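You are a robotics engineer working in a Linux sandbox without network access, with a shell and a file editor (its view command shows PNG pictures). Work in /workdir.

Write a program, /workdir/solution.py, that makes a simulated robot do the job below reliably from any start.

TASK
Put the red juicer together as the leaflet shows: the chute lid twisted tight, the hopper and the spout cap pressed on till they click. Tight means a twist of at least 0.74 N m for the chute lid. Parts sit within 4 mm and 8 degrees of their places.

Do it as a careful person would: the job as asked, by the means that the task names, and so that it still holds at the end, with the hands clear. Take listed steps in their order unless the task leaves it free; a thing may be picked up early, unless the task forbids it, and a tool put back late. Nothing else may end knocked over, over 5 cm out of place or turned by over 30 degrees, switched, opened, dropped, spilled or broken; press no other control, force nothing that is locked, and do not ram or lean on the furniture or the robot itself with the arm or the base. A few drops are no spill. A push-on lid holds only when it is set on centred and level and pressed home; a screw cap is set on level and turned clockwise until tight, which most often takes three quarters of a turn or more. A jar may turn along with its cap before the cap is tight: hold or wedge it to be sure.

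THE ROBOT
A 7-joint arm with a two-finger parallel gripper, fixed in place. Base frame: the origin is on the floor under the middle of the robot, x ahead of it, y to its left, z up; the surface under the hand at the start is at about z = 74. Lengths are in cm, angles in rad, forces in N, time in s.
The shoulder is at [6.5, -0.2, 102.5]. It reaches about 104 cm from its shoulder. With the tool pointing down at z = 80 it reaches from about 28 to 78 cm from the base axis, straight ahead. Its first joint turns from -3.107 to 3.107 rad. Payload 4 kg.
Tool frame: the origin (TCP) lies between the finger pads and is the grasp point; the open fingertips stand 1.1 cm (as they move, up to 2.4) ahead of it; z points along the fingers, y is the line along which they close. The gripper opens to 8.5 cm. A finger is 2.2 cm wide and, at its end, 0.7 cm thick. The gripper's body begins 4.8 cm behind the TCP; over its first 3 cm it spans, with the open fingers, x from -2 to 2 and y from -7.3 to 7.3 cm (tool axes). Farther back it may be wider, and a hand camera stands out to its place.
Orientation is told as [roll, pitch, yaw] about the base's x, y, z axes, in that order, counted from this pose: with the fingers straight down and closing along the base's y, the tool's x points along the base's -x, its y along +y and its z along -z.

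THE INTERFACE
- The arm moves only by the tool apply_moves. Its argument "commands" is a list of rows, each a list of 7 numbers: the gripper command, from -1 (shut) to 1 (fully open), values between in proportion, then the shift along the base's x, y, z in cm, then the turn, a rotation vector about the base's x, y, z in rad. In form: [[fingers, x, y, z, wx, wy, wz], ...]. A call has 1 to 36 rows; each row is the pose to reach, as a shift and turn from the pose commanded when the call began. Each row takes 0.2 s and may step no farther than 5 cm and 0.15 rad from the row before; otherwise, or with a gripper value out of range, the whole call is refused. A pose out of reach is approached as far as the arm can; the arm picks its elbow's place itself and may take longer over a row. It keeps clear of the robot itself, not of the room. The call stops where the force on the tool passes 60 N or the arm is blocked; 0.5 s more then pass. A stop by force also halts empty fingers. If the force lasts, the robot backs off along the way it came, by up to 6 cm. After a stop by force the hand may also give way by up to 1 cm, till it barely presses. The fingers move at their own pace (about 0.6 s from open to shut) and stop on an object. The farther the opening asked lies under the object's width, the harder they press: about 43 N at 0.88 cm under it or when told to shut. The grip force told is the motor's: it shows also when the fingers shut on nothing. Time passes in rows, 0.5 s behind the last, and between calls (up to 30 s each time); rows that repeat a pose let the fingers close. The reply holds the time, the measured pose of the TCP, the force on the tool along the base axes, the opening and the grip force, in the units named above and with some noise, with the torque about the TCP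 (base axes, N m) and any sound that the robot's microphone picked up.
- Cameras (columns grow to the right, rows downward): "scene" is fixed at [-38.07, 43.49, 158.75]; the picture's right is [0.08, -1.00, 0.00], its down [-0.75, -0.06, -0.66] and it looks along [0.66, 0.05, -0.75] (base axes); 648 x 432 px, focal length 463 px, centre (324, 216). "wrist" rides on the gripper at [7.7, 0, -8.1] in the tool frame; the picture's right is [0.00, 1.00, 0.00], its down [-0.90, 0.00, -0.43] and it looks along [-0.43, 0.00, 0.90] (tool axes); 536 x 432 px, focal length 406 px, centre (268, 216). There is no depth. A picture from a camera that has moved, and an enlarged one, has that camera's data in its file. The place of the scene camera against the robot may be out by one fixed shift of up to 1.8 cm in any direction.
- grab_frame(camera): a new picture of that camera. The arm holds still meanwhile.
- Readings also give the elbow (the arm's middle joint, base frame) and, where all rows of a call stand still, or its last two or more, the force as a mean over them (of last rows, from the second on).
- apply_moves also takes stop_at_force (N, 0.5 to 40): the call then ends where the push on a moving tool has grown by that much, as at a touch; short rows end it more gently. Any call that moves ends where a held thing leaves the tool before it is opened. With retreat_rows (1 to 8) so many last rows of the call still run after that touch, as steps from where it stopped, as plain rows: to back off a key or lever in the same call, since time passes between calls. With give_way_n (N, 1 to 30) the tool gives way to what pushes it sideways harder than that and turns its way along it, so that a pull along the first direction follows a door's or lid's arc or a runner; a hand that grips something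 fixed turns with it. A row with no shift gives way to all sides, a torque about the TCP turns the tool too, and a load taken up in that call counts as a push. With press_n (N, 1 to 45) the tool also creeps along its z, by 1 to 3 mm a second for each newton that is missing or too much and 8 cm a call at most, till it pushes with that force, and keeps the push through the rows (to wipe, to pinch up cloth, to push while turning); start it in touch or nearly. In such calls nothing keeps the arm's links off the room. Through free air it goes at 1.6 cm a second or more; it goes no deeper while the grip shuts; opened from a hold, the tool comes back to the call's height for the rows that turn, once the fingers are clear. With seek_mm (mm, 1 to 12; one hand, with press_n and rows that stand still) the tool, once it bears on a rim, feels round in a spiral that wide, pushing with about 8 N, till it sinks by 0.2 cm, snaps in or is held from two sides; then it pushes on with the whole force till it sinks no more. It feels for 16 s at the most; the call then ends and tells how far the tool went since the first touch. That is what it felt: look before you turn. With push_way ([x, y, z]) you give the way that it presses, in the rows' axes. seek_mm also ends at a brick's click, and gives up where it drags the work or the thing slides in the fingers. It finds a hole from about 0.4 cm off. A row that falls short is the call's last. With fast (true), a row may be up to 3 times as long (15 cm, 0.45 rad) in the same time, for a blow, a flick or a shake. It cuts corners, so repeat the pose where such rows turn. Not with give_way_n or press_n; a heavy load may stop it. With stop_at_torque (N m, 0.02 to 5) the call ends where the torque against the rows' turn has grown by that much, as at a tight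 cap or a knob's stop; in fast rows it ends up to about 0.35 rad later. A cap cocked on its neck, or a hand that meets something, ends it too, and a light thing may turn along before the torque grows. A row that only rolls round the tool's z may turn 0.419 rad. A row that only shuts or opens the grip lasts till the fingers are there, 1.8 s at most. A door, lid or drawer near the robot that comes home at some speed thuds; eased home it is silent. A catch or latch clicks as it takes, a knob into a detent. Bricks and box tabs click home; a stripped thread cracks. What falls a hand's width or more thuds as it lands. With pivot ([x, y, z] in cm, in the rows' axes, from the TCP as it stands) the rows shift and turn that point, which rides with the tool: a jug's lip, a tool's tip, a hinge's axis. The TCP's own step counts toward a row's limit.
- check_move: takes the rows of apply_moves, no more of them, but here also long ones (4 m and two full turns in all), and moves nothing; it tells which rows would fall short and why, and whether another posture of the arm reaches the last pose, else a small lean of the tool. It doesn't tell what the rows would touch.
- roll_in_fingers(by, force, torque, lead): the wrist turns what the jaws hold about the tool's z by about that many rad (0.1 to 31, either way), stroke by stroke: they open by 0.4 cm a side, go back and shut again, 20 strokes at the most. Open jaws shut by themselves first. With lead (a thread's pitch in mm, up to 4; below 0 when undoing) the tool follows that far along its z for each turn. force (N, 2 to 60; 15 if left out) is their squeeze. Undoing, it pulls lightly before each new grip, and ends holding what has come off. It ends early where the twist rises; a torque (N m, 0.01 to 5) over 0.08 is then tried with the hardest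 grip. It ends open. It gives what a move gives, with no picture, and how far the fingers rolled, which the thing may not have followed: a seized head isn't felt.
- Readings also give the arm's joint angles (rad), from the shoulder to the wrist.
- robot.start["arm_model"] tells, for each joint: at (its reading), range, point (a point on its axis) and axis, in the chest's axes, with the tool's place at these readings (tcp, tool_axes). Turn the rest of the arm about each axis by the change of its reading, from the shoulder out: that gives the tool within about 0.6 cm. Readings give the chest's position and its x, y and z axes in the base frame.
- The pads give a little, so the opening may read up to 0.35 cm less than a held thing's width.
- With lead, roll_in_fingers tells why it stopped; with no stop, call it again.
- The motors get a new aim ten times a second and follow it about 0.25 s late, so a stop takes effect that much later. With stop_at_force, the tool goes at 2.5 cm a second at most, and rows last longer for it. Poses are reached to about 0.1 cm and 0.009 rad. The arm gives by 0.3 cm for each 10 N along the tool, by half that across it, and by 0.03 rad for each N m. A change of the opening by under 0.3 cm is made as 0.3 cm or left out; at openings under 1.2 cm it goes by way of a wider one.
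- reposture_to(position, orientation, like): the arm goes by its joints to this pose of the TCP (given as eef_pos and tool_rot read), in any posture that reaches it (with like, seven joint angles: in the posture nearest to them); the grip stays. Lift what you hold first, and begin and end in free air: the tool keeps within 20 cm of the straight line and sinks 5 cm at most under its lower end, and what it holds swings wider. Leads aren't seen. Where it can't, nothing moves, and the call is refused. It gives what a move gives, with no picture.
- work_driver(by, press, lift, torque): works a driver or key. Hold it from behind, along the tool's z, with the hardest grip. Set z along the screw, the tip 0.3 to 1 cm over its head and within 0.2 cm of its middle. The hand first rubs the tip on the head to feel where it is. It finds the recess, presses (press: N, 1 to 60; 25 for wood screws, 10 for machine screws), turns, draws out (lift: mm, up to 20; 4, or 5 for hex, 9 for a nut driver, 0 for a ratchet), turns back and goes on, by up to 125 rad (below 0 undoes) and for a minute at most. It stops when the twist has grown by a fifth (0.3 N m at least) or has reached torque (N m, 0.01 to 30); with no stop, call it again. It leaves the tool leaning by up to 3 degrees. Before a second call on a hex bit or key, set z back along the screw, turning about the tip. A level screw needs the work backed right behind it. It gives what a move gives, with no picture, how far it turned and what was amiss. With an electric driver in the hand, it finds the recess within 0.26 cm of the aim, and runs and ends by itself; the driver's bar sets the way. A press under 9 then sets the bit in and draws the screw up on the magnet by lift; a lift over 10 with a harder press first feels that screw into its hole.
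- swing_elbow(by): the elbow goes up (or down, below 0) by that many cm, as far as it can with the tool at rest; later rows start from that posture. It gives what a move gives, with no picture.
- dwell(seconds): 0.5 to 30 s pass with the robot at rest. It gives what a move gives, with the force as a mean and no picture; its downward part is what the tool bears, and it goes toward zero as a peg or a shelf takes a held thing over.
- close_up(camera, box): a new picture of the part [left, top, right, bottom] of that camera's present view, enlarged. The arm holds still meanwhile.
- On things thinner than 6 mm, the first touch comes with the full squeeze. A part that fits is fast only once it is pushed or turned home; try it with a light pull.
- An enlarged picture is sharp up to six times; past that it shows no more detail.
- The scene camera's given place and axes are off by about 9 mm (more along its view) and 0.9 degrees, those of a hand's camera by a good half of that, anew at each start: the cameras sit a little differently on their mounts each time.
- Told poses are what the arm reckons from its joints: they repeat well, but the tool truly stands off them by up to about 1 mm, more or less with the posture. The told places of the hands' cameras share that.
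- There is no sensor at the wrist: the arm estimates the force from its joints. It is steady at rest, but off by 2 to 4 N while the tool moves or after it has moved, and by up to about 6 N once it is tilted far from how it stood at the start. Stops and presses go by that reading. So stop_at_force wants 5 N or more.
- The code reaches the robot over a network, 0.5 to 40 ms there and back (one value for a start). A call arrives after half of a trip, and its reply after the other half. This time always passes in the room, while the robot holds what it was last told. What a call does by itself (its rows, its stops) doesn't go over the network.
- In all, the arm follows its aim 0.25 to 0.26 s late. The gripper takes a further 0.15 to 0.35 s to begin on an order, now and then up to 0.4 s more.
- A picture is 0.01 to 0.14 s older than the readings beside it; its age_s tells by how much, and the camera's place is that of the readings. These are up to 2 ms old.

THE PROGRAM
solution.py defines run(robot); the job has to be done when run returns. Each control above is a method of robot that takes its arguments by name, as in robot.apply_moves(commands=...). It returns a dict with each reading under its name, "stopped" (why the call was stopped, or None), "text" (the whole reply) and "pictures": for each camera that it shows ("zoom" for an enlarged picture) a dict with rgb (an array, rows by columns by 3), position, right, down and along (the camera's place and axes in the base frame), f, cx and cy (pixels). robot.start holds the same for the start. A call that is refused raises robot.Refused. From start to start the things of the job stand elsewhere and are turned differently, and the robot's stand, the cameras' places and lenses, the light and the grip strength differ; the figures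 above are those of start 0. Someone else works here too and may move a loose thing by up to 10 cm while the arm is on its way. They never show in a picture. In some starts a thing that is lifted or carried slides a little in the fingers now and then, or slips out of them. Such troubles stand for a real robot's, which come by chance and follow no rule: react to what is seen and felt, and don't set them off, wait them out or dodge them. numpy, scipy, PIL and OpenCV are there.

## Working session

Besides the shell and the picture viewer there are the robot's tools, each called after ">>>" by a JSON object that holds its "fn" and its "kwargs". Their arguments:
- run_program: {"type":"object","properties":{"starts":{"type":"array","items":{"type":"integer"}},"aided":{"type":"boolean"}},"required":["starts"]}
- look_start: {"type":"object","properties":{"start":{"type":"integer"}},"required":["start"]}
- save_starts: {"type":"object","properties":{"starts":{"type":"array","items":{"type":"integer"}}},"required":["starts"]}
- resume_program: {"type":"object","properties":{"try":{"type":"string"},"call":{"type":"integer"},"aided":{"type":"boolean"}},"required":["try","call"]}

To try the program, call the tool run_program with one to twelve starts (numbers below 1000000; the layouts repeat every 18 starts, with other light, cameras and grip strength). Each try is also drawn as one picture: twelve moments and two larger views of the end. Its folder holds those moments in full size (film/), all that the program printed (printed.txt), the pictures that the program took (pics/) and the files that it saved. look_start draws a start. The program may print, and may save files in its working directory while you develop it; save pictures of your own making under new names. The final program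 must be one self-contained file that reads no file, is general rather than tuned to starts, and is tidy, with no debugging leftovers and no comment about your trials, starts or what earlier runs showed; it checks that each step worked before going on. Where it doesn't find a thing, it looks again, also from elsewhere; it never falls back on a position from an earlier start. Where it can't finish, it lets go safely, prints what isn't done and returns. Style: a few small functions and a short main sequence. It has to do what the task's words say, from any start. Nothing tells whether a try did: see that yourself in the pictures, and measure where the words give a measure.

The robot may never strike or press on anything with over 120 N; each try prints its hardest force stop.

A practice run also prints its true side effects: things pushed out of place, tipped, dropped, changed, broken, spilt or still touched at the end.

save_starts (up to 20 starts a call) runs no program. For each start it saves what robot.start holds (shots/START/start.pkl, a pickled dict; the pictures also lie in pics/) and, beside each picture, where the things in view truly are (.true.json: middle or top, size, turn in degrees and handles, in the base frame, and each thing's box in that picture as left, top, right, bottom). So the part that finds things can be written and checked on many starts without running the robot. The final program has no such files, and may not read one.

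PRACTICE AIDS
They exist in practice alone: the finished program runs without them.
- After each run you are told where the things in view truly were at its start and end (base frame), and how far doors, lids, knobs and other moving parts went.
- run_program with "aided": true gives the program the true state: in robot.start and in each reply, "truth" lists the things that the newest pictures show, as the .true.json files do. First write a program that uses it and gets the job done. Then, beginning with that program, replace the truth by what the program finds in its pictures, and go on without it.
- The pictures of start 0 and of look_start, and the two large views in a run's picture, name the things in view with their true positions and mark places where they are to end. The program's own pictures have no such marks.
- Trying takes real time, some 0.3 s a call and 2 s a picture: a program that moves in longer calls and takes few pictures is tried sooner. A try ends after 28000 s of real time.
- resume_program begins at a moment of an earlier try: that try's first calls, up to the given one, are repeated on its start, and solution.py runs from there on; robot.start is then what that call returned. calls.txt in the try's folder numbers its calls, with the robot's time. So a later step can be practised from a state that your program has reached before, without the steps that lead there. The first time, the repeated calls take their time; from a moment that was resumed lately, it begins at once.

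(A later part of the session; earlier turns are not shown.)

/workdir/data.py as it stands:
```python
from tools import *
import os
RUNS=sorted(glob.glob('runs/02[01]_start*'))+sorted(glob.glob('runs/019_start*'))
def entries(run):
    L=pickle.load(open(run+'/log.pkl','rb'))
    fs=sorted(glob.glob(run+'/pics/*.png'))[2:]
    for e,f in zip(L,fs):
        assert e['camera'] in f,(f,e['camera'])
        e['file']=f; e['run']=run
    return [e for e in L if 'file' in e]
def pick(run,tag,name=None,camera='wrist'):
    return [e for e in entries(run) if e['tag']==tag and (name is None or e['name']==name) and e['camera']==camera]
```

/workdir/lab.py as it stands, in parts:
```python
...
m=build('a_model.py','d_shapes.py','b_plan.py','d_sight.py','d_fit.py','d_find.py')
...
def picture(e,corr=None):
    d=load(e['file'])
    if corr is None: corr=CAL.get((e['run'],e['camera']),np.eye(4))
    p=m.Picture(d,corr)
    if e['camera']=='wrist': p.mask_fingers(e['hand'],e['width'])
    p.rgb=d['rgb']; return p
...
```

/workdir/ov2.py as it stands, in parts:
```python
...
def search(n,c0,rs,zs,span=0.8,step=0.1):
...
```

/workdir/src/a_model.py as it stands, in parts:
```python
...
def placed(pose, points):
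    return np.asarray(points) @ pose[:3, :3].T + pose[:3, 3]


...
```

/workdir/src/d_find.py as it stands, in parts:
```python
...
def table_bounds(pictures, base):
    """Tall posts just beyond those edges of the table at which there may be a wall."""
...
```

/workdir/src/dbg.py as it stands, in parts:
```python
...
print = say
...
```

View /workdir/runs/026_start70/film.png

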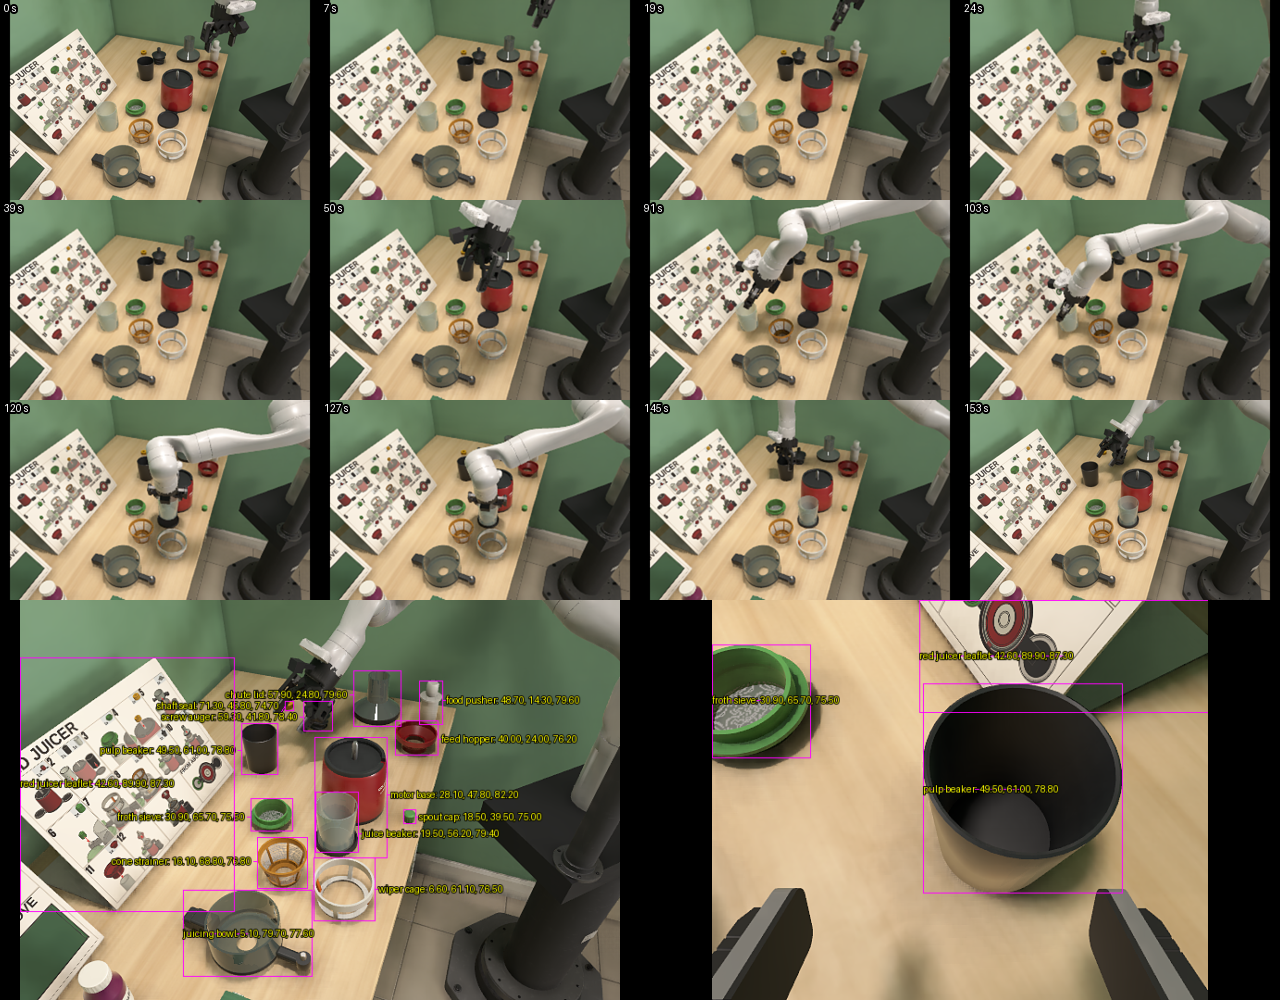

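```bash
cd /workdir && export OMP_NUM_THREADS=1 OPENBLAS_NUM_THREADS=1; grep -l "leant" runs/*/log.txt; cat > t22.py <<'E'
from lab import *
import re
from multiprocessing import Pool
def work(r):
    E=entries(r); es=[e for e in E if 'views_round' in e['tag'] and 'get_bearings' in e['tag']][:6]
    corr=E[-1]['correction']; base=es[0]['at'][m.BASE]
    W=m.table_bounds([picture(e,corr) for e in es],base); w=m.placed(np.linalg.inv(base),np.c_[W[:,:2],np.zeros(len(W))])
    right=w[:,0].max()-3; out=[]; name='start'
    for line in open(r+'/log.txt'):
        if line.startswith('====='): name=' '.join(line.split()[1:3])
        k=re.search(r' q (\S+) (\S+) (\S+)',line)
        if k:
            q1,q2,q3=map(float,k.groups()); el=m.SHOULDER+42*np.array([np.sin(q2)*np.cos(q1),np.sin(q2)*np.sin(q1),np.cos(q2)])
            out.append((right-m.placed(np.linalg.inv(base),el)[0],name,q1,q2,q3,line.split()[0]))
    return r[5:],'wall %.0f shoulder %.0f'%(right,m.placed(np.linalg.inv(base),m.SHOULDER)[0]),'least gap %.1f'%min(out)[0],*min(out)[1:],'max q3',max(abs(o[4]) for o in out)
with Pool(2) as P:
    for x in P.map(work,sorted(glob.glob('runs/02[45]*'))+['runs/026_start70']): print(*x)
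E
python t22.py
```

```text
runs/026_start70/log.txt
024_start38 wall 49 shoulder 11 least gap 25.8 pulp beaker 0.3 0.7 -0.6 #72 max q3 0.9
024_start46 wall 49 shoulder -1 least gap 22.2 shaft seal -0.1 1.0 -0.4 #100 max q3 0.7
024_start49 wall 48 shoulder 14 least gap 23.6 shaft seal -0.3 1.0 -0.2 #100 max q3 0.8
024_start50 wall 49 shoulder 21 least gap 22.0 food pusher -0.3 0.5 0.2 #341 max q3 0.6
024_start51 wall 48 shoulder 14 least gap 20.4 shaft seal 0.3 0.8 0.0 #113 max q3 1.3
024_start52 wall 47 shoulder 17 least gap 15.1 food pusher 0.1 0.6 -0.4 #342 max q3 0.7
024_start53 wall 50 shoulder 4 least gap 18.6 shaft seal -0.3 0.8 -0.3 #101 max q3 0.6
024_start54 wall 49 shoulder 13 least gap 16.7 froth sieve 0.3 1.2 -0.4 #83 max q3 0.7
024_start55 wall 48 shoulder 19 least gap 14.3 shaft seal 0.2 0.7 -0.1 #119 max q3 0.7
024_start56 wall 50 shoulder 12 least gap 30.4 juice beaker 0.5 0.8 0.1 #176 max q3 0.6
024_start57 wall 49 shoulder 19 least gap 17.0 shaft seal 0.3 0.7 0.1 #116 max q3 0.6
024_start58 wall 49 shoulder -1 least gap 25.9 shaft seal 0.0 0.9 -0.1 #134 max q3 1.7
025_start38 wall 49 shoulder 11 least gap 23.2 screw auger 0.3 0.9 -0.0 #291 max q3 0.9
025_start55 wall 48 shoulder 18 least gap 14.4 shaft seal 0.2 0.7 -0.1 #110 max q3 0.8
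025_start56 wall 50 shoulder 12 least gap 26.1 food pusher 0.3 0.7 0.2 #339 max q3 0.8
025_start59 wall 49 shoulder 5 least gap 18.5 shaft seal -0.1 0.9 -0.1 #124 max q3 0.7
025_start60 wall 49 shoulder 4 least gap 23.7 shaft seal 0.1 0.9 -0.2 #100 max q3 0.7
025_start61 wall 51 shoulder 14 least gap 19.2 food pusher 0.3 1.0 -0.3 #419 max q3 0.8
025_start62 wall 50 shoulder 5 least gap 26.0 chute lid 0.2 1.0 -0.2 #232 max q3 0.5
025_start63 wall 48 shoulder -2 least gap 23.5 shaft seal -0.0 1.1 -0.1 #114 max q3 0.6
025_start64 wall 48 shoulder -1 least gap 22.0 shaft seal -0.1 1.0 -0.3 #100 max q3 0.8
025_start65 wall 49 shoulder 13 least gap 17.8 chute lid 0.3 1.1 -0.4 #255 max q3 0.7
025_start66 wall 52 shoulder 7 least gap 21.9 shaft seal 0.1 0.9 -0.1 #109 max q3 0.7
025_start67 wall 48 shoulder 13 least gap 24.3 shaft seal -0.3 1.0 -0.3 #109 max q3 0.8
026_start70 wall 49 shoulder 18 least gap 5.5 juice beaker 0.1 1.2 -0.9 #77 max q3 0.9
```

```bash
cd /workdir && ls && ls runs | tail -5 && cat build.sh && wc -l src/*.py
```

```text
__pycache__
ba.py
build.sh
cal.pkl
cal0.npy
cal1.py
data.py
exp.py
geo.pkl
geo.py
lab.py
lib0.py
meas.py
old
ortho.py
ov.py
ov2.py
ov3.py
ov4.py
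p1.txt
p2.txt
pics
rel.py
rep.py
runs
rz.pkl
rz.py
rz2.py
rz3.py
rz4.py
selfcal.pkl
shots
solution.py
src
start0
sub.py
t1.py
t10.pkl
t10.py
t11.py
t12.py
t13.pkl
t13.py
t14.py
t15.py
t16.py
t17.pkl
t17.py
t18.py
t19.pkl
t19.py
t2.pkl
t2.py
t20.py
t21.py
t22.py
t2b.py
t3.py
t4.py
t5.pkl
t5.py
t6.py
t7.pkl
t7.py
t8.py
t9.py
t_plan.py
t_plan0.py
tools.py
v.py
v2.py
yz.py
025_start67
026_start70
026_start73
026_start76
026_start79
cd /workdir/src && cat a_model.py d_shapes.py b_plan.py c_arm.py d_sight.py d_fit.py d_find.py e_eye.py f_job.py "$@" > ../solution.py
  124 src/a_model.py
  165 src/b_plan.py
   87 src/c_arm.py
  112 src/d_find.py
   80 src/d_fit.py
   63 src/d_shapes.py
  165 src/d_sight.py
   66 src/dbg.py
   41 src/e_eye.py
   44 src/e_stub.py
  313 src/f_job.py
   29 src/tip.py
   21 src/y.py
 1310 total
```

```bash
cd /workdir && cat src/a_model.py src/d_shapes.py src/b_plan.py
```

```text
"""Put the red juicer together as its leaflet shows. Lengths in cm, angles in rad."""
from contextlib import suppress
from dataclasses import dataclass
from functools import cache
from itertools import product
from operator import itemgetter

import cv2
import numpy as np
from scipy.ndimage import binary_opening, gaussian_filter, label, maximum_filter
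from scipy.optimize import least_squares
from scipy.spatial.transform import Rotation

# ---------------------------------------------------------------- the juicer

TABLE = 74.0
BASE, BOWL = "motor base", "juicing bowl"
SLIM = ("juice beaker", "pulp beaker", "screw auger", "food pusher")  # these can be taken up from lying on their side


@dataclass
class Grasp:
    """How a part is held: across its axis, or by its wall where an offset is given."""
    top: float            # height of the upper end of the contact
    depth: float          # how far the fingers reach down from there
    width: float          # opening that is read when they hold
    play: float           # how much wider they open to come near
    offset: float = 0.0   # radius of the wall
    lean: float = 0.0     # slope of the wall
    squeeze: float = 0.0  # opening asked for the hold


@dataclass
class Step:
    """Where a part goes."""
    parent: str
    place: tuple          # of its foot, in the parent's frame
    grasp: Grasp
    turns: int = 36       # in how many ways round it fits
    drop: float = 0.0     # let go this much higher, as the fingers do not fit into the bowl
    proud: float = 0.0    # stands this much higher till it is made fast


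STEPS = {
    "juice beaker": Step(BASE, (-11.8, 0, 0.6), Grasp(9.5, 3.0, 7.9, 0.6)),
    "pulp beaker": Step(BASE, (11.8, 0, 0.6), Grasp(9.5, 3.0, 7.9, 0.6)),
    "froth sieve": Step("juice beaker", (0, 0, 7.9), Grasp(3.1, 1.1, 7.2, 1.3)),
    "shaft seal": Step(BASE, (0, 0, 12.5), Grasp(1.4, 1.15, 3.0, 2.0, squeeze=2.87)),
    "juicing bowl": Step(BASE, (0, 0, 12.5), Grasp(7.2, 3.0, 0.45, 2.3, offset=5.74), turns=1),
    "spout cap": Step("juicing bowl", (-10.4, 0, 3.0), Grasp(1.8, 1.45, 2.35, 1.9)),
    "wiper cage": Step("juicing bowl", (0, 0, 1.1), Grasp(5.0, 0.9, 0.5, 2.0, offset=5.12), turns=2, drop=2.15),
    "cone strainer": Step("juicing bowl", (0, 0, 1.1), Grasp(5.6, 0.9, 0.5, 1.8, offset=4.23, lean=0.26), drop=1.4),
    "screw auger": Step(BASE, (0, 0, 14.0), Grasp(8.6, 2.1, 1.9, 2.6)),
    "chute lid": Step("juicing bowl", (0, 0, 6.3), Grasp(11.2, 3.6, 5.5, 2.1), proud=0.3),
    "feed hopper": Step("chute lid", (0, 0, 10.1), Grasp(4.4, 1.0, 0.5, 1.6, offset=4.87)),
    "food pusher": Step("feed hopper", (0, 0, -5.4), Grasp(11.0, 2.9, 3.0, 2.5)),
}

# The room that each part takes up, as upright posts: place along its x, radius, height.
POSTS = {
    BASE: [(0, 6.9, 13.3), (0, 0.7, 16.5), (-11.8, 4.3, 1.0), (11.8, 4.3, 1.0)],
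    "juice beaker": [(0, 4.0, 9.5)],
    "pulp beaker": [(0, 4.0, 9.5)],
    "froth sieve": [(0, 4.35, 3.1)],
    "shaft seal": [(0, 1.6, 1.4)],
    "juicing bowl": [(0, 5.9, 7.2), (-10.4, 1.2, 4.2), (-7.5, 1.1, 2.9), (7.5, 2.0, 4.0), (10, 2.0, 4.0)],
    "spout cap": [(0, 1.25, 2.1)],
    "wiper cage": [(0, 5.35, 5.0)],
    "cone strainer": [(0, 4.45, 5.6)],
    "screw auger": [(0, 3.75, 6.0), (0, 1.0, 8.8)],
    "chute lid": [(0, 6.3, 2.0), (0, 4.5, 3.3), (0, 2.7, 11.2)],
    "feed hopper": [(0, 5.1, 4.4)],
    "food pusher": [(0, 2.8, 7.6), (0, 1.5, 11.2)],
}


class Trouble(Exception):
    """A step did not go as it should."""


# ---------------------------------------------------------------- poses

UP = np.array([0.0, 0.0, 1.0])
FINGERS_DOWN = np.diag([-1.0, 1.0, -1.0, 1.0])
TURNS = np.arange(36) * np.pi / 18
first = itemgetter(0)


def frame(position=(0, 0, 0), roll=0.0, pitch=0.0, yaw=0.0):
    """A 4 x 4 pose from a place and turns about x, y and z; from arrays, an array of them."""
    angles = np.stack(np.broadcast_arrays(roll, pitch, yaw), -1)
    pose = np.tile(np.eye(4), np.broadcast_shapes(np.shape(position)[:-1], angles.shape[:-1]) + (1, 1))
    pose[..., :3, :3] = Rotation.from_euler("xyz", angles.reshape(-1, 3)).as_matrix().reshape(angles.shape + (3,))
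    pose[..., :3, 3] = position
    return pose


def raised(pose, by):
    return frame(by * UP) @ pose


def backed(hand, by):
    return hand @ frame(-by * UP)


def placed(pose, points):
    return np.asarray(points) @ pose[:3, :3].T + pose[:3, 3]


def heading(pose):
    return np.arctan2(pose[1, 0], pose[0, 0])


def is_toppled(pose):
    return pose[2, 2] < 0.9


def apart(pose, other):
    """How far two poses are apart, seen from above."""
    return np.linalg.norm((pose - other)[:2, 3])


def unit(vectors):
    return vectors / np.linalg.norm(vectors, axis=-1, keepdims=True)


@dataclass
class Shape:
    """What a part looks like."""
    tint: tuple           # against the table: brightness, red over green, green over blue, as logarithms
    section: list         # of the body that is turned about its axis, as (radius, height)
    more: tuple = ()      # further such bodies, each as its place along x and its section
    edges: tuple = ()     # straight ones, from end to end
    marks: tuple = ()     # red or orange points that tell which way round it stands

    def bodies(self):
        return [(0, self.section), *self.more]

    def is_grey(self):
        return max(np.abs(self.tint[1:])) < 0.16


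BEAKER = [(3.58, 0.2), (4.0, 9.5), (3.75, 9.5), (3.35, 0.4), (0, 0.4), (0, 0)]
TRAY = [(4.36, 0.1), (4.33, 1.0), (4.08, 1.0), (3.85, 0.55), (0, 0.55), (0, 0)]
SHAPES = {
    BASE: Shape(None, [(7.0, 0.3), (6.85, 6.0), (6.27, 12.4), (6.12, 13.33), (5.5, 13.33), (5.3, 12.52),
                       (0.62, 12.52), (0.43, 16.5), (0, 16.5), (0, 0)],
                more=((-11.8, TRAY), (11.8, TRAY)), marks=((0, -5.9, 12.5), (0, -6.1, 12.5))),
    "juice beaker": Shape((-0.15, -0.05, -0.03), BEAKER),
    "pulp beaker": Shape((-1.15, -0.07, -0.12), BEAKER),
    "froth sieve": Shape((-0.22, -0.17, -0.02),
                         [(4.3, 1.9), (3.5, 1.9), (3.6, 3.1), (3.3, 3.1), (2.86, 0.1), (0, 0.1), (0, 0), (3.1, 0)]),
    "shaft seal": Shape((-0.5, 0.1, 0.63), [(1.59, 0.05), (1.59, 1.39), (0.69, 1.39), (0.72, 0)]),
    "juicing bowl": Shape(
        (-0.5, -0.06, -0.04), [(5.3, 0), (5.87, 1.3), (5.9, 7.2), (5.56, 7.2), (5.54, 1.15), (1.7, 1.12), (1.68, 0.2)],
        more=((-10.4, [(1.12, 1.0), (1.2, 3.0), (0.48, 3.0), (0.38, 4.15), (0, 4.15), (0, 1.0)]),),
        edges=tuple(((x, sign * y, z), (far_x, sign * y, far_z)) for sign in (1, -1)
                    for x, far_x, y, z, far_z in ((6.3, 11.3, 1.5, 3.05, 2.65), (-6.3, -9.0, 0.88, 2.35, 2.35)))),
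    "spout cap": Shape((-0.4, -0.39, 0.18), [(1.15, 0.05), (1.19, 1.8), (0.9, 2.12), (0, 2.12), (0, 0)]),
    "wiper cage": Shape((-0.2, -0.06, -0.1), [(5.35, 3.45), (5.35, 5.0), (4.94, 5.0), (4.94, 3.45)],
                        more=((0, [(4.65, 0), (4.71, 0.5), (3.79, 0.5), (3.87, 0)]),),
                        marks=tuple((0, y, z) for y in (4.7, -4.7) for z in (1.2, 2.0, 2.8))),
    "cone strainer": Shape((-0.43, 0.16, 0.25), [(4.33, 4.83), (4.56, 5.8), (4.2, 5.8), (3.98, 4.83)],
                           more=((0, [(3.0, 0), (3.2, 1.0), (2.88, 1.0), (2.72, 0.42), (1.72, 0.42), (1.74, 0)]),)),
    "screw auger": Shape((-1.0, -0.1, -0.15), [(2.33, 0), (3.74, 5.0), (0.98, 6.35), (0.94, 8.55), (0, 8.8), (0, 0)]),
    "chute lid": Shape((-0.53, -0.09, -0.06),
                       [(6.38, 0.2), (6.43, 1.35), (2.79, 4.25), (2.8, 11.2), (2.4, 11.2), (2.4, 3.6), (5.9, 0)]),
    "feed hopper": Shape((-0.73, 0.49, -0.18),
                         [(3.06, 0), (5.0, 3.0), (5.04, 4.4), (4.68, 4.4), (4.7, 3.2), (3.01, 1.6), (2.35, 1.4), (2.85, 0)]),
    "food pusher": Shape((-0.1, -0.11, -0.13),
                         [(2.22, 0.25), (2.25, 7.0), (2.8, 7.45), (1.5, 8.25), (1.5, 10.85), (1.2, 11.2), (0, 11.2), (0, 0)]),
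}


def place_on_base(name):
    return np.zeros(3) if name == BASE else place_on_base(STEPS[name].parent) + STEPS[name].place


def juicer_with(names):
    """The shape of the base with these parts on it."""
    base = SHAPES[BASE]
    more, edges = list(base.more), []
    for name in names:
        place = place_on_base(name)
        more += [(x + place[0], [(r, z + place[2]) for r, z in section]) for x, section in SHAPES[name].bodies()]
        edges += [place + ends for ends in SHAPES[name].edges]
    return Shape(None, base.section, more, edges, () if BOWL in names else base.marks)


# ---------------------------------------------------------------- reach and clearance

SHOULDER = np.array([6.0, 0.0, 102.5])
UPPER_ARM, FOREARM, WRIST_TO_TCP = 42.1, 31.4, 30.95
SAG = 1.5  # room for a part to slide down in the fingers


def tip_ahead(width):
    """How far the fingertips stand ahead of the TCP at this opening."""
    return 2.4 - 1.3 * (width / 8.5) ** 2


def wrist_and_forearm(hands):
    """For tool poses: the wrist's place from the shoulder, and the forearm's direction with the elbow up."""
    wrist = hands[..., :3, 3] - WRIST_TO_TCP * hands[..., :3, 2] - SHOULDER
    span = np.linalg.norm(wrist, axis=-1, keepdims=True)
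    droop = np.arccos(np.clip((span ** 2 + FOREARM ** 2 - UPPER_ARM ** 2) / (2 * span * FOREARM), -1, 1))
    slope = np.arcsin(wrist[..., 2:] / span) - droop
    return wrist, np.cos(slope) * unit(wrist * [1, 1, 0]) + np.sin(slope) * UP


def reachable(hands, spare=1.0):
    """Whether the arm gets to these tool poses with its joints clear of their ends, by a margin from 0 to 1."""
    wrist, forearm = wrist_and_forearm(hands)
    bend = np.arccos((forearm * hands[..., :3, 2]).sum(-1))
    hinge = unit(np.cross(forearm, hands[..., :3, 2]))
    roll = np.arccos(np.clip(-(hinge * hands[..., :3, 1]).sum(-1), -1, 1))
    span, away = np.linalg.norm(wrist, axis=-1), np.linalg.norm(wrist[..., :2], axis=-1)
    margins = [(72.7 - span) / 1.2, (span - 25) / 2, (away - 15) / 2, (bend - 0.2) / 0.15, (2.0 - bend) / 0.08, (2.75 - roll) / 0.15]
    return np.min(margins, 0) > spare


def hand_balls(width):
    """The hand, its camera and the wrist as balls (x, y, z, radius) in the tool frame."""
    side, tip = width / 2, tip_ahead(width)
    half = [(0.5, side + 0.4, tip - 0.7, 0.7), (-0.5, side + 0.4, tip - 0.7, 0.7),
            (0, side + 0.4, tip - 2.4, 1.2), (0, side + 1.3, tip - 5.2, 2.0),
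            (0, 4.6 + side / 6, -7.0, 2.0), (6.0, 2.5, -16.0, 2.6)]
    middle = [(0, 0, -8.0, 3.2), (8.3, 0, -9.4, 2.3), (-5.3, 0, -11.5, 2.3)]
    middle += [(0, 0, -back, 4.6) for back in (13, 19, 25, 31)]
    return np.array(half + [(x, -y, z, r) for x, y, z, r in half] + middle)


def laden_balls(name, grip):
    """The balls of the hand and of the foot of the part that it holds."""
    foot = [(x + (radius - 1) * np.cos(a), (radius - 1) * np.sin(a), 1.0 - SAG)
            for x, radius, _ in POSTS[name] for a in TURNS[::3 if radius > 3 else 9]]
    foot = np.c_[placed(np.linalg.inv(grip), foot), np.ones(len(foot))]
    return np.vstack([hand_balls(STEPS[name].grasp.width), foot])


def clearance(hands, balls, posts):
    """For each tool pose: the least gap of the balls and the forearm to upright posts (x, y, radius, top)."""
    wrist, forearm = wrist_and_forearm(hands)
    arm = (SHOULDER + wrist)[..., None, :] - np.array([[8.0], [16], [24], [32]]) * forearm[..., None, :]
    centres = np.einsum("...ij,bj->...bi", hands[..., :3, :3], balls[:, :3]) + hands[..., None, :3, 3]
    x, y, z = np.moveaxis(np.concatenate([centres, arm], -2), -1, 0)[..., None]
    beside, above = np.hypot(x - posts[:, 0], y - posts[:, 1]) - posts[:, 2], z - posts[:, 3]
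    gaps = np.hypot(beside.clip(0), above.clip(0)) + np.maximum(beside, above).clip(None, 0)
    return (gaps.min(-1, initial=99) - np.r_[balls[:, 3], [5.5] * 4]).min(-1)


def coordinates(hands):
    """Place, roll, pitch and yaw of tool poses; the yaw is counted within the wrist's range."""
    angles = Rotation.from_matrix((hands @ FINGERS_DOWN)[..., :3, :3]).as_euler("xyz")
    wrist, _ = wrist_and_forearm(hands)
    bearing = np.arctan2(wrist[..., 1], wrist[..., 0])
    angles[..., 2] = bearing - (bearing - angles[..., 2]) % (2 * np.pi)
    return np.concatenate([hands[..., :3, 3], angles], -1)


def poses(coords):
    """The reverse of coordinates."""
    return frame(coords[..., :3], *np.moveaxis(coords[..., 3:], -1, 0)) @ FINGERS_DOWN


def route(start, goal, balls, posts, walls, spare=1.0):
    """Tool poses that go up, straight across and down, as low as clears everything; or None."""
    begin, last = coordinates(start), coordinates(goal)
    share = np.linspace(0, 1, 25)
    heights = np.arange(min(begin[2], last[2]), 130, 1.0)
    options = []
    for early, late in ((0, 1), (0.4, 1), (0, 0.6), (0.8, 1), (0, 0.2), (0.4, 0.6)):
        line = begin + share[:, None] * (last - begin)
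        line[:, 3:] = begin[3:] + np.clip((share - early) / (late - early), 0, 1)[:, None] * (last - begin)[3:]
        grid = np.repeat(line[:, None], len(heights), 1)
        grid[..., 2] = heights
        lowest = np.where(clearance(poses(grid), balls, posts) < 1.5, heights + 1, heights[0]).max(1)
        lowest[[0, -1]] = np.maximum(lowest[[0, -1]], line[[0, -1], 2])
        lowest = np.maximum.reduce([lowest, np.r_[0, lowest[:-1]], np.r_[lowest[1:], 0]])
        line[:, 2] = np.minimum(np.maximum.accumulate(lowest), np.maximum.accumulate(lowest[::-1])[::-1])
        hands = poses(line)
        if reachable(hands, spare)[2:].all():
            gaps = clearance(hands, balls, walls)
            squeeze = min(3.0, gaps[0], gaps[-1]) - gaps.min()
            options.append((squeeze, [*hands, goal]))
            if squeeze < 0.3:
                break
    return min(options, key=first)[1] if options else None


def grip_pose(grasp, yaw, pitch=0.0, side=1):
    """The tool's pose in the frame of the part that it holds."""
    depth = (grasp.depth - 1.1 * abs(np.sin(pitch))) / np.cos(pitch)
    contact = frame((0, side * grasp.offset, grasp.top), roll=-side * grasp.lean)
    return backed(frame(yaw=yaw) @ contact @ frame(pitch=pitch) @ FINGERS_DOWN, tip_ahead(grasp.width) - depth)


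def rating(ways, balls, posts, walls):
    """The cost of each of several ways (pose along the way, way, 4, 4): low where there is room."""
    gap = clearance(ways, balls, posts).min(0)
    cost = -gap.clip(None, 2.5) - clearance(ways, balls, walls).min(0).clip(-6, 4)
    return np.where(reachable(ways).all(0) & (gap > 0.3), cost, np.inf)


def spouts_aside(grips):
    """How far aside of the wrist camera's view the bowl's spouts are, which tell how it is turned."""
    spouts = np.linalg.inv(grips) @ np.transpose([(9, 0, 3, 1), (-9, 0, 3, 1)])
    return np.where(spouts[:, 0] > 0, abs(spouts[:, 1]), 9).min(1).clip(3, 9)


def view_blocked(takes, posts):
    """How deep something stands in the wrist camera's view of a grip, from behind that grip."""
    sight = np.linspace((8, 0, -8, 1), (2, 0, 5, 1), 6)
    return (-clearance(backed(takes, 9), sight, posts)).clip(0, 2)


def awkwardness(takes):
    """A cost for jaws that do not close level, and for a hand that lies flat."""
    return 20 * abs(takes[:, 2, 1]) + 30 * (takes[:, 2, 2] + 0.72).clip(0)


def grip_options(name, pose, seat, rise, posts, posts_at_seat, walls):
    """Pairs of a grip and the seat turned to suit it, best first."""
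    step, options = STEPS[name], []
    grasp = step.grasp
    fits = (np.arange(36)[:, None] - np.arange(36)) % (36 // step.turns) == 0
    if name == BOWL:
        fits &= abs(np.cos(TURNS))[:, None] > 0.6
    for pitch in np.radians(np.arange(-36, 43, 6)):
        for side in (1, -1) if grasp.offset else (1,):
            grips = grip_pose(grasp, TURNS, pitch, side)
            take, put = pose @ grips, raised(seat, step.drop) @ grips
            balls = hand_balls(grasp.width + grasp.play)
            to_take = rating(np.array([take, backed(take, 4), backed(take, 9), raised(take, 14)]), balls, posts, walls)
            to_put = rating(np.array([put, raised(put, rise + 1), raised(backed(put, 7), 2)]), balls, posts_at_seat, walls)
            to_take += view_blocked(take, posts) + awkwardness(take) + 0.7 * (name == BOWL) * spouts_aside(grips)
            yaw_take, yaw_put = coordinates(take)[:, 5], coordinates(put)[:, 5]
            cost = (to_take + 0.15 * abs(yaw_take + 2.3))[:, None] + to_put + 0.15 * abs(yaw_put + 2.3)
            cost += 8 * abs(pitch) + 0.3 * abs(yaw_take[:, None] - yaw_put)
            options += [(cost[i, j], grips[i], TURNS[j] - TURNS[i]) for i, j in np.argwhere(fits & np.isfinite(cost))]
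    return [(grip, seat @ frame(yaw=turn)) for _, grip, turn in sorted(options, key=first)[:40]]


def viewpoint(mount, target, distance, posts, walls, yaw, pitch):
    """A free tool pose, near this yaw and pitch, whose camera looks at the target from that far."""
    yaws, pitches = (grid.ravel() for grid in np.meshgrid(TURNS - np.pi, np.arange(-0.2, 1.1, 0.1)))
    hands = frame(pitch=pitches, yaw=yaw + yaws) @ FINGERS_DOWN
    hands[:, :3, 3] = target - (hands @ mount @ [0, 0, distance, 1])[:, :3]
    cost = rating(hands[None], hand_balls(8.5), posts, walls) + 2 * abs(yaws) + 6 * abs(pitches - pitch)
    if np.isinf(cost.min()):
        raise Trouble("there is no place to look from")
    return hands[cost.argmin()]
```

```bash
cd /workdir && cat src/c_arm.py src/d_sight.py src/d_fit.py
```

```text
# ---------------------------------------------------------------- the arm

class Arm:
    """Sends rows to the robot and keeps its newest readings."""

    def __init__(self, robot):
        self.robot = robot
        self.opening = 8.5
        self.held = 0.0   # width of what the fingers hold
        self.clicked = False
        self.note(robot.start)

    def note(self, reply):
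        self.reply = reply
        self.hand = frame(reply["eef_pos"], *reply["tool_rot"]) @ FINGERS_DOWN
        self.force, self.twist, self.width = np.array(reply["ft_force"]), reply["torque"][2], reply["grip_width"]
        self.clicked |= any(sound in reply["text"] for sound in ("heard: snap", "heard: click"))
        return reply["stopped"]

    def send(self, moves, **options):
        """Rows of shifts and turns; returns why the arm stopped short, or None."""
        rows = [[self.opening / 4.25 - 1, *map(float, move)] for move in moves]
        return self.note(self.robot.apply_moves(commands=rows, **options))

    def move_to(self, hand):
        turn = Rotation.from_matrix(hand[:3, :3] @ self.hand[:3, :3].T).as_rotvec()
        return np.r_[hand[:3, 3] - self.hand[:3, 3], turn]

    def follow(self, path, step=3.5, **options):
        """Go through the poses in turn; returns why the arm stopped short, or None."""
        corners = coordinates(np.array([self.hand, *path]))
        if len(path) == 1:
            corners[:, 5] = np.unwrap(corners[:, 5])
        legs = np.diff(corners, axis=0)
        lengths = np.maximum(np.linalg.norm(legs[:, :3], axis=1) / step, np.linalg.norm(legs[:, 3:], axis=1) / 0.11)
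        marks = np.r_[0, np.cumsum(lengths + 1e-6)]
        along = np.linspace(0, marks[-1], int(np.ceil(marks[-1])) + 1)[1:]
        hands = poses(np.stack([np.interp(along, marks, column) for column in corners.T], 1))
        for chunk in np.array_split(hands, int(np.ceil(len(hands) / 24))):
            stopped = self.send([self.move_to(hand) for hand in chunk], **options)
            if stopped:
                return stopped
        return None

    def go(self, path, step=3.5):
        """Follow a way that ought to be free."""
        for _ in range(3):
            stopped = self.follow(path, step)
            if self.lost_hold():
                raise Trouble("the part has slipped out of the fingers")
            if not stopped:
                return
            if "left the tool" not in stopped:
                break
            path = path[np.argmin([np.linalg.norm(self.move_to(hand)) for hand in path]):]
        raise Trouble(f"the arm has {stopped}")

    def lost_hold(self):
        return self.width < self.held - 0.3

    def settle(self, hand):
        """Take out what is left of the error at a pose in free air."""
        for _ in range(3):
            error = self.move_to(hand)
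            if np.linalg.norm(error[:3]) < 0.08 and np.linalg.norm(error[3:]) < 0.008:
                return
            self.go([hand])

    def fingers(self, opening):
        self.opening = min(opening, 8.5)
        if self.send([np.zeros(6)] * 3):
            self.send([np.zeros(6)] * 3)

    def raise_elbow(self):
        """Bring the arm into its plain posture, with the tool at rest."""
        if abs(self.reply["joint angles"][2]) > 0.5:
            self.note(self.robot.swing_elbow(by=10))

    def unfold(self, bearing):
        """Bring the hand high over the table at that bearing, with the arm in its plain posture."""
        over = SHOULDER + [42 * np.cos(bearing), 42 * np.sin(bearing), 10]
        swing = bearing - np.arctan2(*(self.hand[:3, 3] - SHOULDER)[1::-1])
        self.go([frame(over, yaw=swing + heading(self.hand @ FINGERS_DOWN)) @ FINGERS_DOWN])
        self.note(self.robot.reposture_to(position=over.tolist(), orientation=[0, 0.3, bearing - np.pi],
                                          like=[bearing, 0.2, 0, 1.4, 0, 1.1, 0]))


# ---------------------------------------------------------------- pictures

def told_camera(data):
    """The pose of a picture's camera as the robot gives it; its axes are right, down and along."""
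    camera = frame(data["position"])
    camera[:3, :3] = Rotation.from_matrix(np.column_stack([data["right"], data["down"], data["along"]])).as_matrix()
    return camera


def nudged(numbers):
    """A pose from a shift and a turn, six numbers or an array of them."""
    return frame(numbers[..., :3], *np.moveaxis(numbers[..., 3:], -1, 0))


def look_up(image, pixels):
    """An image's values at an array (rows, columns, 2) of pixel places; zero outside it."""
    if not pixels.size:
        return np.zeros(pixels.shape[:2] + image.shape[2:], image.dtype)
    return cv2.remap(image, (pixels - 0.5).astype(np.float32), None, cv2.INTER_LINEAR)


class Picture:
    """A camera's picture, with the place of the camera and the edges in it."""

    def __init__(self, data, correction):
        self.told = told_camera(data)
        self.camera, self.focal, self.centre = self.told @ correction, data["f"], np.array([data["cx"], data["cy"]])
        tone = gaussian_filter(np.log(np.asarray(data["rgb"], np.float32) + 25), (0.9, 0.9, 0))
        self.free = np.pad(np.ones(np.subtract(tone.shape[:2], 8), np.float32), 4)
        self.tint = tone @ np.float32([[1 / 3, 1, 0], [1 / 3, -1, 1], [1 / 3, 0, -1]])
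        self.tint -= np.median(self.tint[self.tint[..., 0] >= np.quantile(self.tint[..., 0], 0.6)], 0)
        down, right = np.gradient(tone, axis=(0, 1))
        strength = np.sqrt((right ** 2 + down ** 2).sum(-1)) + 1e-6
        around, grain = gaussian_filter(strength, 3), np.median(strength)
        weight = (strength - 0.7 * around).clip(0) / (0.6 * strength + 1.5 * grain) / strength ** 2
        # The edges' normals with their angle doubled, so that either sign of the contrast counts alike.
        self.edges = np.stack([(right ** 2 - down ** 2).sum(-1), (2 * right * down).sum(-1)], -1) * weight[..., None]
        self.blurred = {}

    def mask_fingers(self, hand, opening):
        side, tip = opening / 2, tip_ahead(opening)
        finger = [(1.2, side - 0.1, side + 1.0, tip), (1.2, side - 0.1, side + 1.6, tip - 4.0)]
        link = [(1.7, side, side + 1.9, tip - 3.4), (2.0, side, side + 3.8, tip - 6.5)]
        for sign, ends in product((1, -1), (finger, link)):
            corners = [(x, sign * y, z) for wide, inner, outer, z in ends for x in (wide, -wide) for y in (inner, outer)]
            cv2.fillConvexPoly(self.free, cv2.convexHull(self.pixels(hand, corners).astype(np.int32)), 0)

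    def pixels(self, poses, points, camera=None):
        """Where points of a part show, for one pose of it or an array of them."""
        lens = np.array([[self.focal, 0, self.centre[0], 0], [0, self.focal, self.centre[1], 0], [0, 0, 1, 0]])
        views = (lens @ np.linalg.inv(self.camera if camera is None else camera) @ poses).astype(poses.dtype)
        column, row, depth = np.moveaxis(views, -2, 0) @ np.c_[points, np.ones(len(points))].T.astype(views.dtype)
        depth = depth.clip(0.1)
        return np.stack([column / depth, row / depth], -1)

    def eye(self, pose):
        return (np.linalg.inv(pose) @ self.camera)[:3, 3]

    def shows(self, pose, points, hiders=()):
        """Which points are in the picture, and not behind the fingers or these (shape, pose)."""
        seen = look_up(self.free, self.pixels(pose, points)[None])[0] > 0.5
        for shape, where in hiders:
            seen &= ~hidden(shape, placed(np.linalg.inv(where) @ pose, points), self.eye(where))
        return seen

    def tints(self, pose, points):
        """Brightness, red over green and green over blue at these points, counted from the table's; or NaN."""
        return np.where(self.shows(pose, points)[:, None], look_up(self.tint, self.pixels(pose, points)[None])[0], np.nan)

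    def edge_strength(self, pixels, normals, blur=0):
        """How clearly there is an edge with these normals at pixels (any number, point, 2)."""
        if blur not in self.blurred:
            self.blurred[blur] = gaussian_filter(self.edges * self.free[..., None], (blur, blur, 0))
        edges, (x, y) = look_up(self.blurred[blur], pixels), normals.T.astype(np.float32)
        return edges[..., 0] * (x * x - y * y) + edges[..., 1] * 2 * x * y


# ---------------------------------------------------------------- outlines

@cache
def section_image(section):
    """A body's section, filled, with 20 pixels to the cm and a margin of 1 cm."""
    image = np.zeros((720, 200), np.uint8)
    cv2.fillPoly(image, [np.round((np.array(section) + [0, 1]) * 20).astype(np.int32)], 1)
    return cv2.erode(image, np.ones((3, 3), np.uint8))


def hidden(shape, points, eye):
    """Which points a shape hides from the eye; all in the shape's frame."""
    top, ways = max(z for _, section in shape.bodies() for _, z in section), unit(eye - points)
    length = ((top - points[:, 2]) / ways[:, 2].clip(0.3)).max(initial=1)
    rays = points[:, None] + ways[:, None] * np.arange(0.2, min(length, 34), 0.15)[:, None]
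    covered = np.zeros(len(points), bool)
    for x, section in shape.bodies():
        places = np.stack([np.hypot(rays[..., 0] - x, rays[..., 1]), rays[..., 2] + 1], -1)
        covered |= look_up(section_image(tuple(section)), 20 * places + 0.5).any(1)
    return covered


def straight_line(ends, spacing):
    """Points and directions along a straight edge."""
    along = np.subtract(ends[1], ends[0])
    points = np.linspace(*ends, int(np.linalg.norm(along) / spacing) + 3)[1:-1]
    return points, np.tile(unit(along), (len(points), 1))


def lathe_lines(x, section, eye, spacing):
    """Points and directions along a body's rings, and along its sides as the eye sees them."""
    away, bearing = np.hypot(eye[0] - x, eye[1]), np.arctan2(eye[1], eye[0] - x)
    for (r, z), (next_r, next_z) in zip(section, section[1:] + section[:1]):
        if r > 0:
            a = np.linspace(0, 2 * np.pi, int(2 * np.pi * r / spacing) + 6, endpoint=False)
            yield np.c_[x + r * np.cos(a), r * np.sin(a), 0 * a + z], np.c_[-np.sin(a), np.cos(a), 0 * a]
        grazing = (next_z - z) * r + (next_r - r) * (eye[2] - z)
        if r > 0 and next_z - z > 0.9 and abs(grazing) < (next_z - z) * away:
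            for a in bearing + np.array([1, -1]) * np.arccos(grazing / ((next_z - z) * away)):
                yield straight_line([(x + r * np.cos(a), r * np.sin(a), z),
                                     (x + next_r * np.cos(a), next_r * np.sin(a), next_z)], 2 * spacing)


class Outline:
    """The edges of a shape that a picture should show, with the shape at about this pose."""

    def __init__(self, picture, shape, pose, hiders=(), round_only=False, apart=6):
        self.picture, self.pose = picture, pose
        eye = picture.eye(pose)
        self.scale = picture.focal / np.linalg.norm(eye - max(z for _, z in shape.section) * UP)
        lines = [(*line, x == 0) for x, section in shape.bodies() for line in lathe_lines(x, section, eye, apart / self.scale)]
        lines += [(*straight_line(ends, 0.5 * apart / self.scale), False) for ends in shape.edges]
        points, directions, centred = zip(*(line for line in lines if line[2] or not round_only))
        centred, points = np.repeat(centred, [len(line) for line in points]), np.vstack(points)
        seen = ~hidden(shape, points, eye)
        self.whole = seen.sum()
        seen &= picture.shows(pose, points, hiders)
        self.points, self.centred = points[seen], centred[seen]
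        along = picture.pixels(pose, points + 0.01 * np.vstack(directions)) - picture.pixels(pose, points)
        self.normals = unit(along)[seen, ::-1] * [1, -1]

    def off_axis(self):
        self.points, self.normals, self.centred = (each[~self.centred] for each in (self.points, self.normals, self.centred))
        return self

    def strength(self, poses, blur=0):
        """For each of many poses: the sum of the edges that lie under the outline."""
        batches = np.array_split(poses.astype(np.float32), len(poses) // 300 + 1)
        return np.concatenate([self.picture.edge_strength(self.picture.pixels(batch, self.points), self.normals, blur).sum(1)
                               for batch in batches])

    def match(self, pose, reach):
        """Find the edge next to each point, so many pixels away at most."""
        steps = np.linspace(-reach - 0.5, reach + 0.5, int(4 * reach) + 3)
        pixels = self.picture.pixels(pose, self.points)
        profile = self.picture.edge_strength(pixels + steps[:, None, None] * self.normals, self.normals)
        best, each = (profile * (1 - 0.4 * (steps[:, None] / reach) ** 2))[1:-1].argmax(0) + 1, np.arange(len(pixels))
        near = profile[np.clip(best + np.arange(-2, 3)[:, None], 0, len(steps) - 1), each].clip(0) + 1e-6
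        self.found = pixels + (steps[best] + np.linspace(-1, 1, 5) @ near / near.sum(0))[:, None] * self.normals
        self.weights = profile[best, each].clip(0, 1) ** 2

    def misses(self, pose, camera=None):
        """How many pixels the outline lies off the edges that were found."""
        unspun = placed(frame(yaw=-heading(np.linalg.inv(self.pose) @ pose)), self.points)
        pixels = self.picture.pixels(pose, np.where(self.centred[:, None], unspun, self.points), camera)
        return self.weights * ((pixels - self.found) * self.normals).sum(1)


# ---------------------------------------------------------------- fitting

def lattice(reach, step):
    """All shifts and turns within six reaches, in these steps."""
    axes = [np.arange(-round(r / s), round(r / s) + 1) * s for r, s in zip(reach, np.broadcast_to(step, 6))]
    return np.stack(np.meshgrid(*axes, indexing="ij"), -1)


def guesses(shape, picture, pose, reach, pivot, hiders=(), round_only=False, count=3):
    """The poses, within that reach about the pivot, at which most edges lie under the shape's outline."""
    outline = Outline(picture, shape, pose, hiders, round_only, apart=8)
    if len(outline.points) < 10:
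        return []
    offsets = lattice(reach, np.repeat([3.3, 0.45], 3) / outline.scale)
    poses = pivot @ nudged(offsets.reshape(-1, 6)) @ np.linalg.inv(pivot) @ pose
    strength = outline.strength(poses, 1.5)
    tops = np.flatnonzero(strength == maximum_filter(strength.reshape(offsets.shape[:-1]), 5).ravel())
    return list(poses[tops[np.argsort(-strength[tops])[:count]]])


def refine(shape, pictures, pose, spread, pivot, hiders=(), round_only=False):
    """Draw a shape's outline onto the edges near it, by shifts and turns about the pivot of about that spread.

    Returns how well the edges then support it, from 0 to 1, and the pose.
    """
    numbers, inside = np.zeros(6), np.linalg.inv(pivot) @ pose
    outlines = [Outline(picture, shape, pose, hiders, round_only) for picture in pictures]
    outlines = [outline for outline in outlines if len(outline.points) > 0.1 * outline.whole]

    def misses(numbers):
        moved = pivot @ nudged(numbers * spread) @ inside
        return np.concatenate([numbers] + [outline.misses(moved) for outline in outlines])

    for reach in (3, 2, 1.5):
        for outline in outlines:
            outline.match(pose, reach)
        numbers = least_squares(misses, numbers, loss="soft_l1", f_scale=0.5, ftol=1e-3).x
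        pose = pivot @ nudged(numbers * spread) @ inside
    points = sum(len(outline.points) for outline in outlines)
    return sum(outline.strength(pose[None])[0] for outline in outlines) / (points + 15), pose


def best_fit(shape, picture, pose, reach, spread, hiders=(), pivot=None):
    """Search within a reach and refine, about a pivot or the upright; returns the support and the pose."""
    pivot = frame(pose[:3, 3]) if pivot is None else pivot
    starts = [pose] + guesses(shape, picture, pose, reach, pivot, hiders, count=5)
    return max((refine(shape, [picture], start, spread, pivot, hiders) for start in starts), key=first)


def calibrate(pictures, base):
    """Correct the camera's place on the wrist so that all pictures of the base agree.

    Returns the least support in any picture, and the correction.
    """
    outlines = []
    for picture in pictures:
        outline = Outline(picture, SHAPES[BASE], base)
        if len(outline.points) > 0.5 * outline.whole:
            _, fit = best_fit(SHAPES[BASE], picture, base, (1.8, 1.8, 1.2, 0, 0, 0), (0.3, 0.3, 0.3, 0.01, 0.01, 0.03))
            outline.match(fit, 1.5)
            outlines.append(outline)

    def unpack(numbers):
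        return nudged(numbers[:6] * np.repeat([0.5, 0.008], 3)), base @ frame([*numbers[6:8], 0], yaw=0.05 * numbers[8])

    def misses(numbers):
        correction, pose = unpack(numbers)
        return np.concatenate([2 * numbers] + [outline.misses(pose, outline.picture.told @ correction) for outline in outlines])

    numbers = np.zeros(9)
    for reach in (3, 2, 1.5):
        numbers = least_squares(misses, numbers, loss="soft_l1", f_scale=0.5, ftol=1e-4).x
        correction, pose = unpack(numbers)
        for picture in pictures:
            picture.camera = picture.told @ correction
        for outline in outlines:
            outline.match(pose, reach)
    return min((outline.strength(pose[None])[0] / len(outline.points) for outline in outlines), default=0), correction
```

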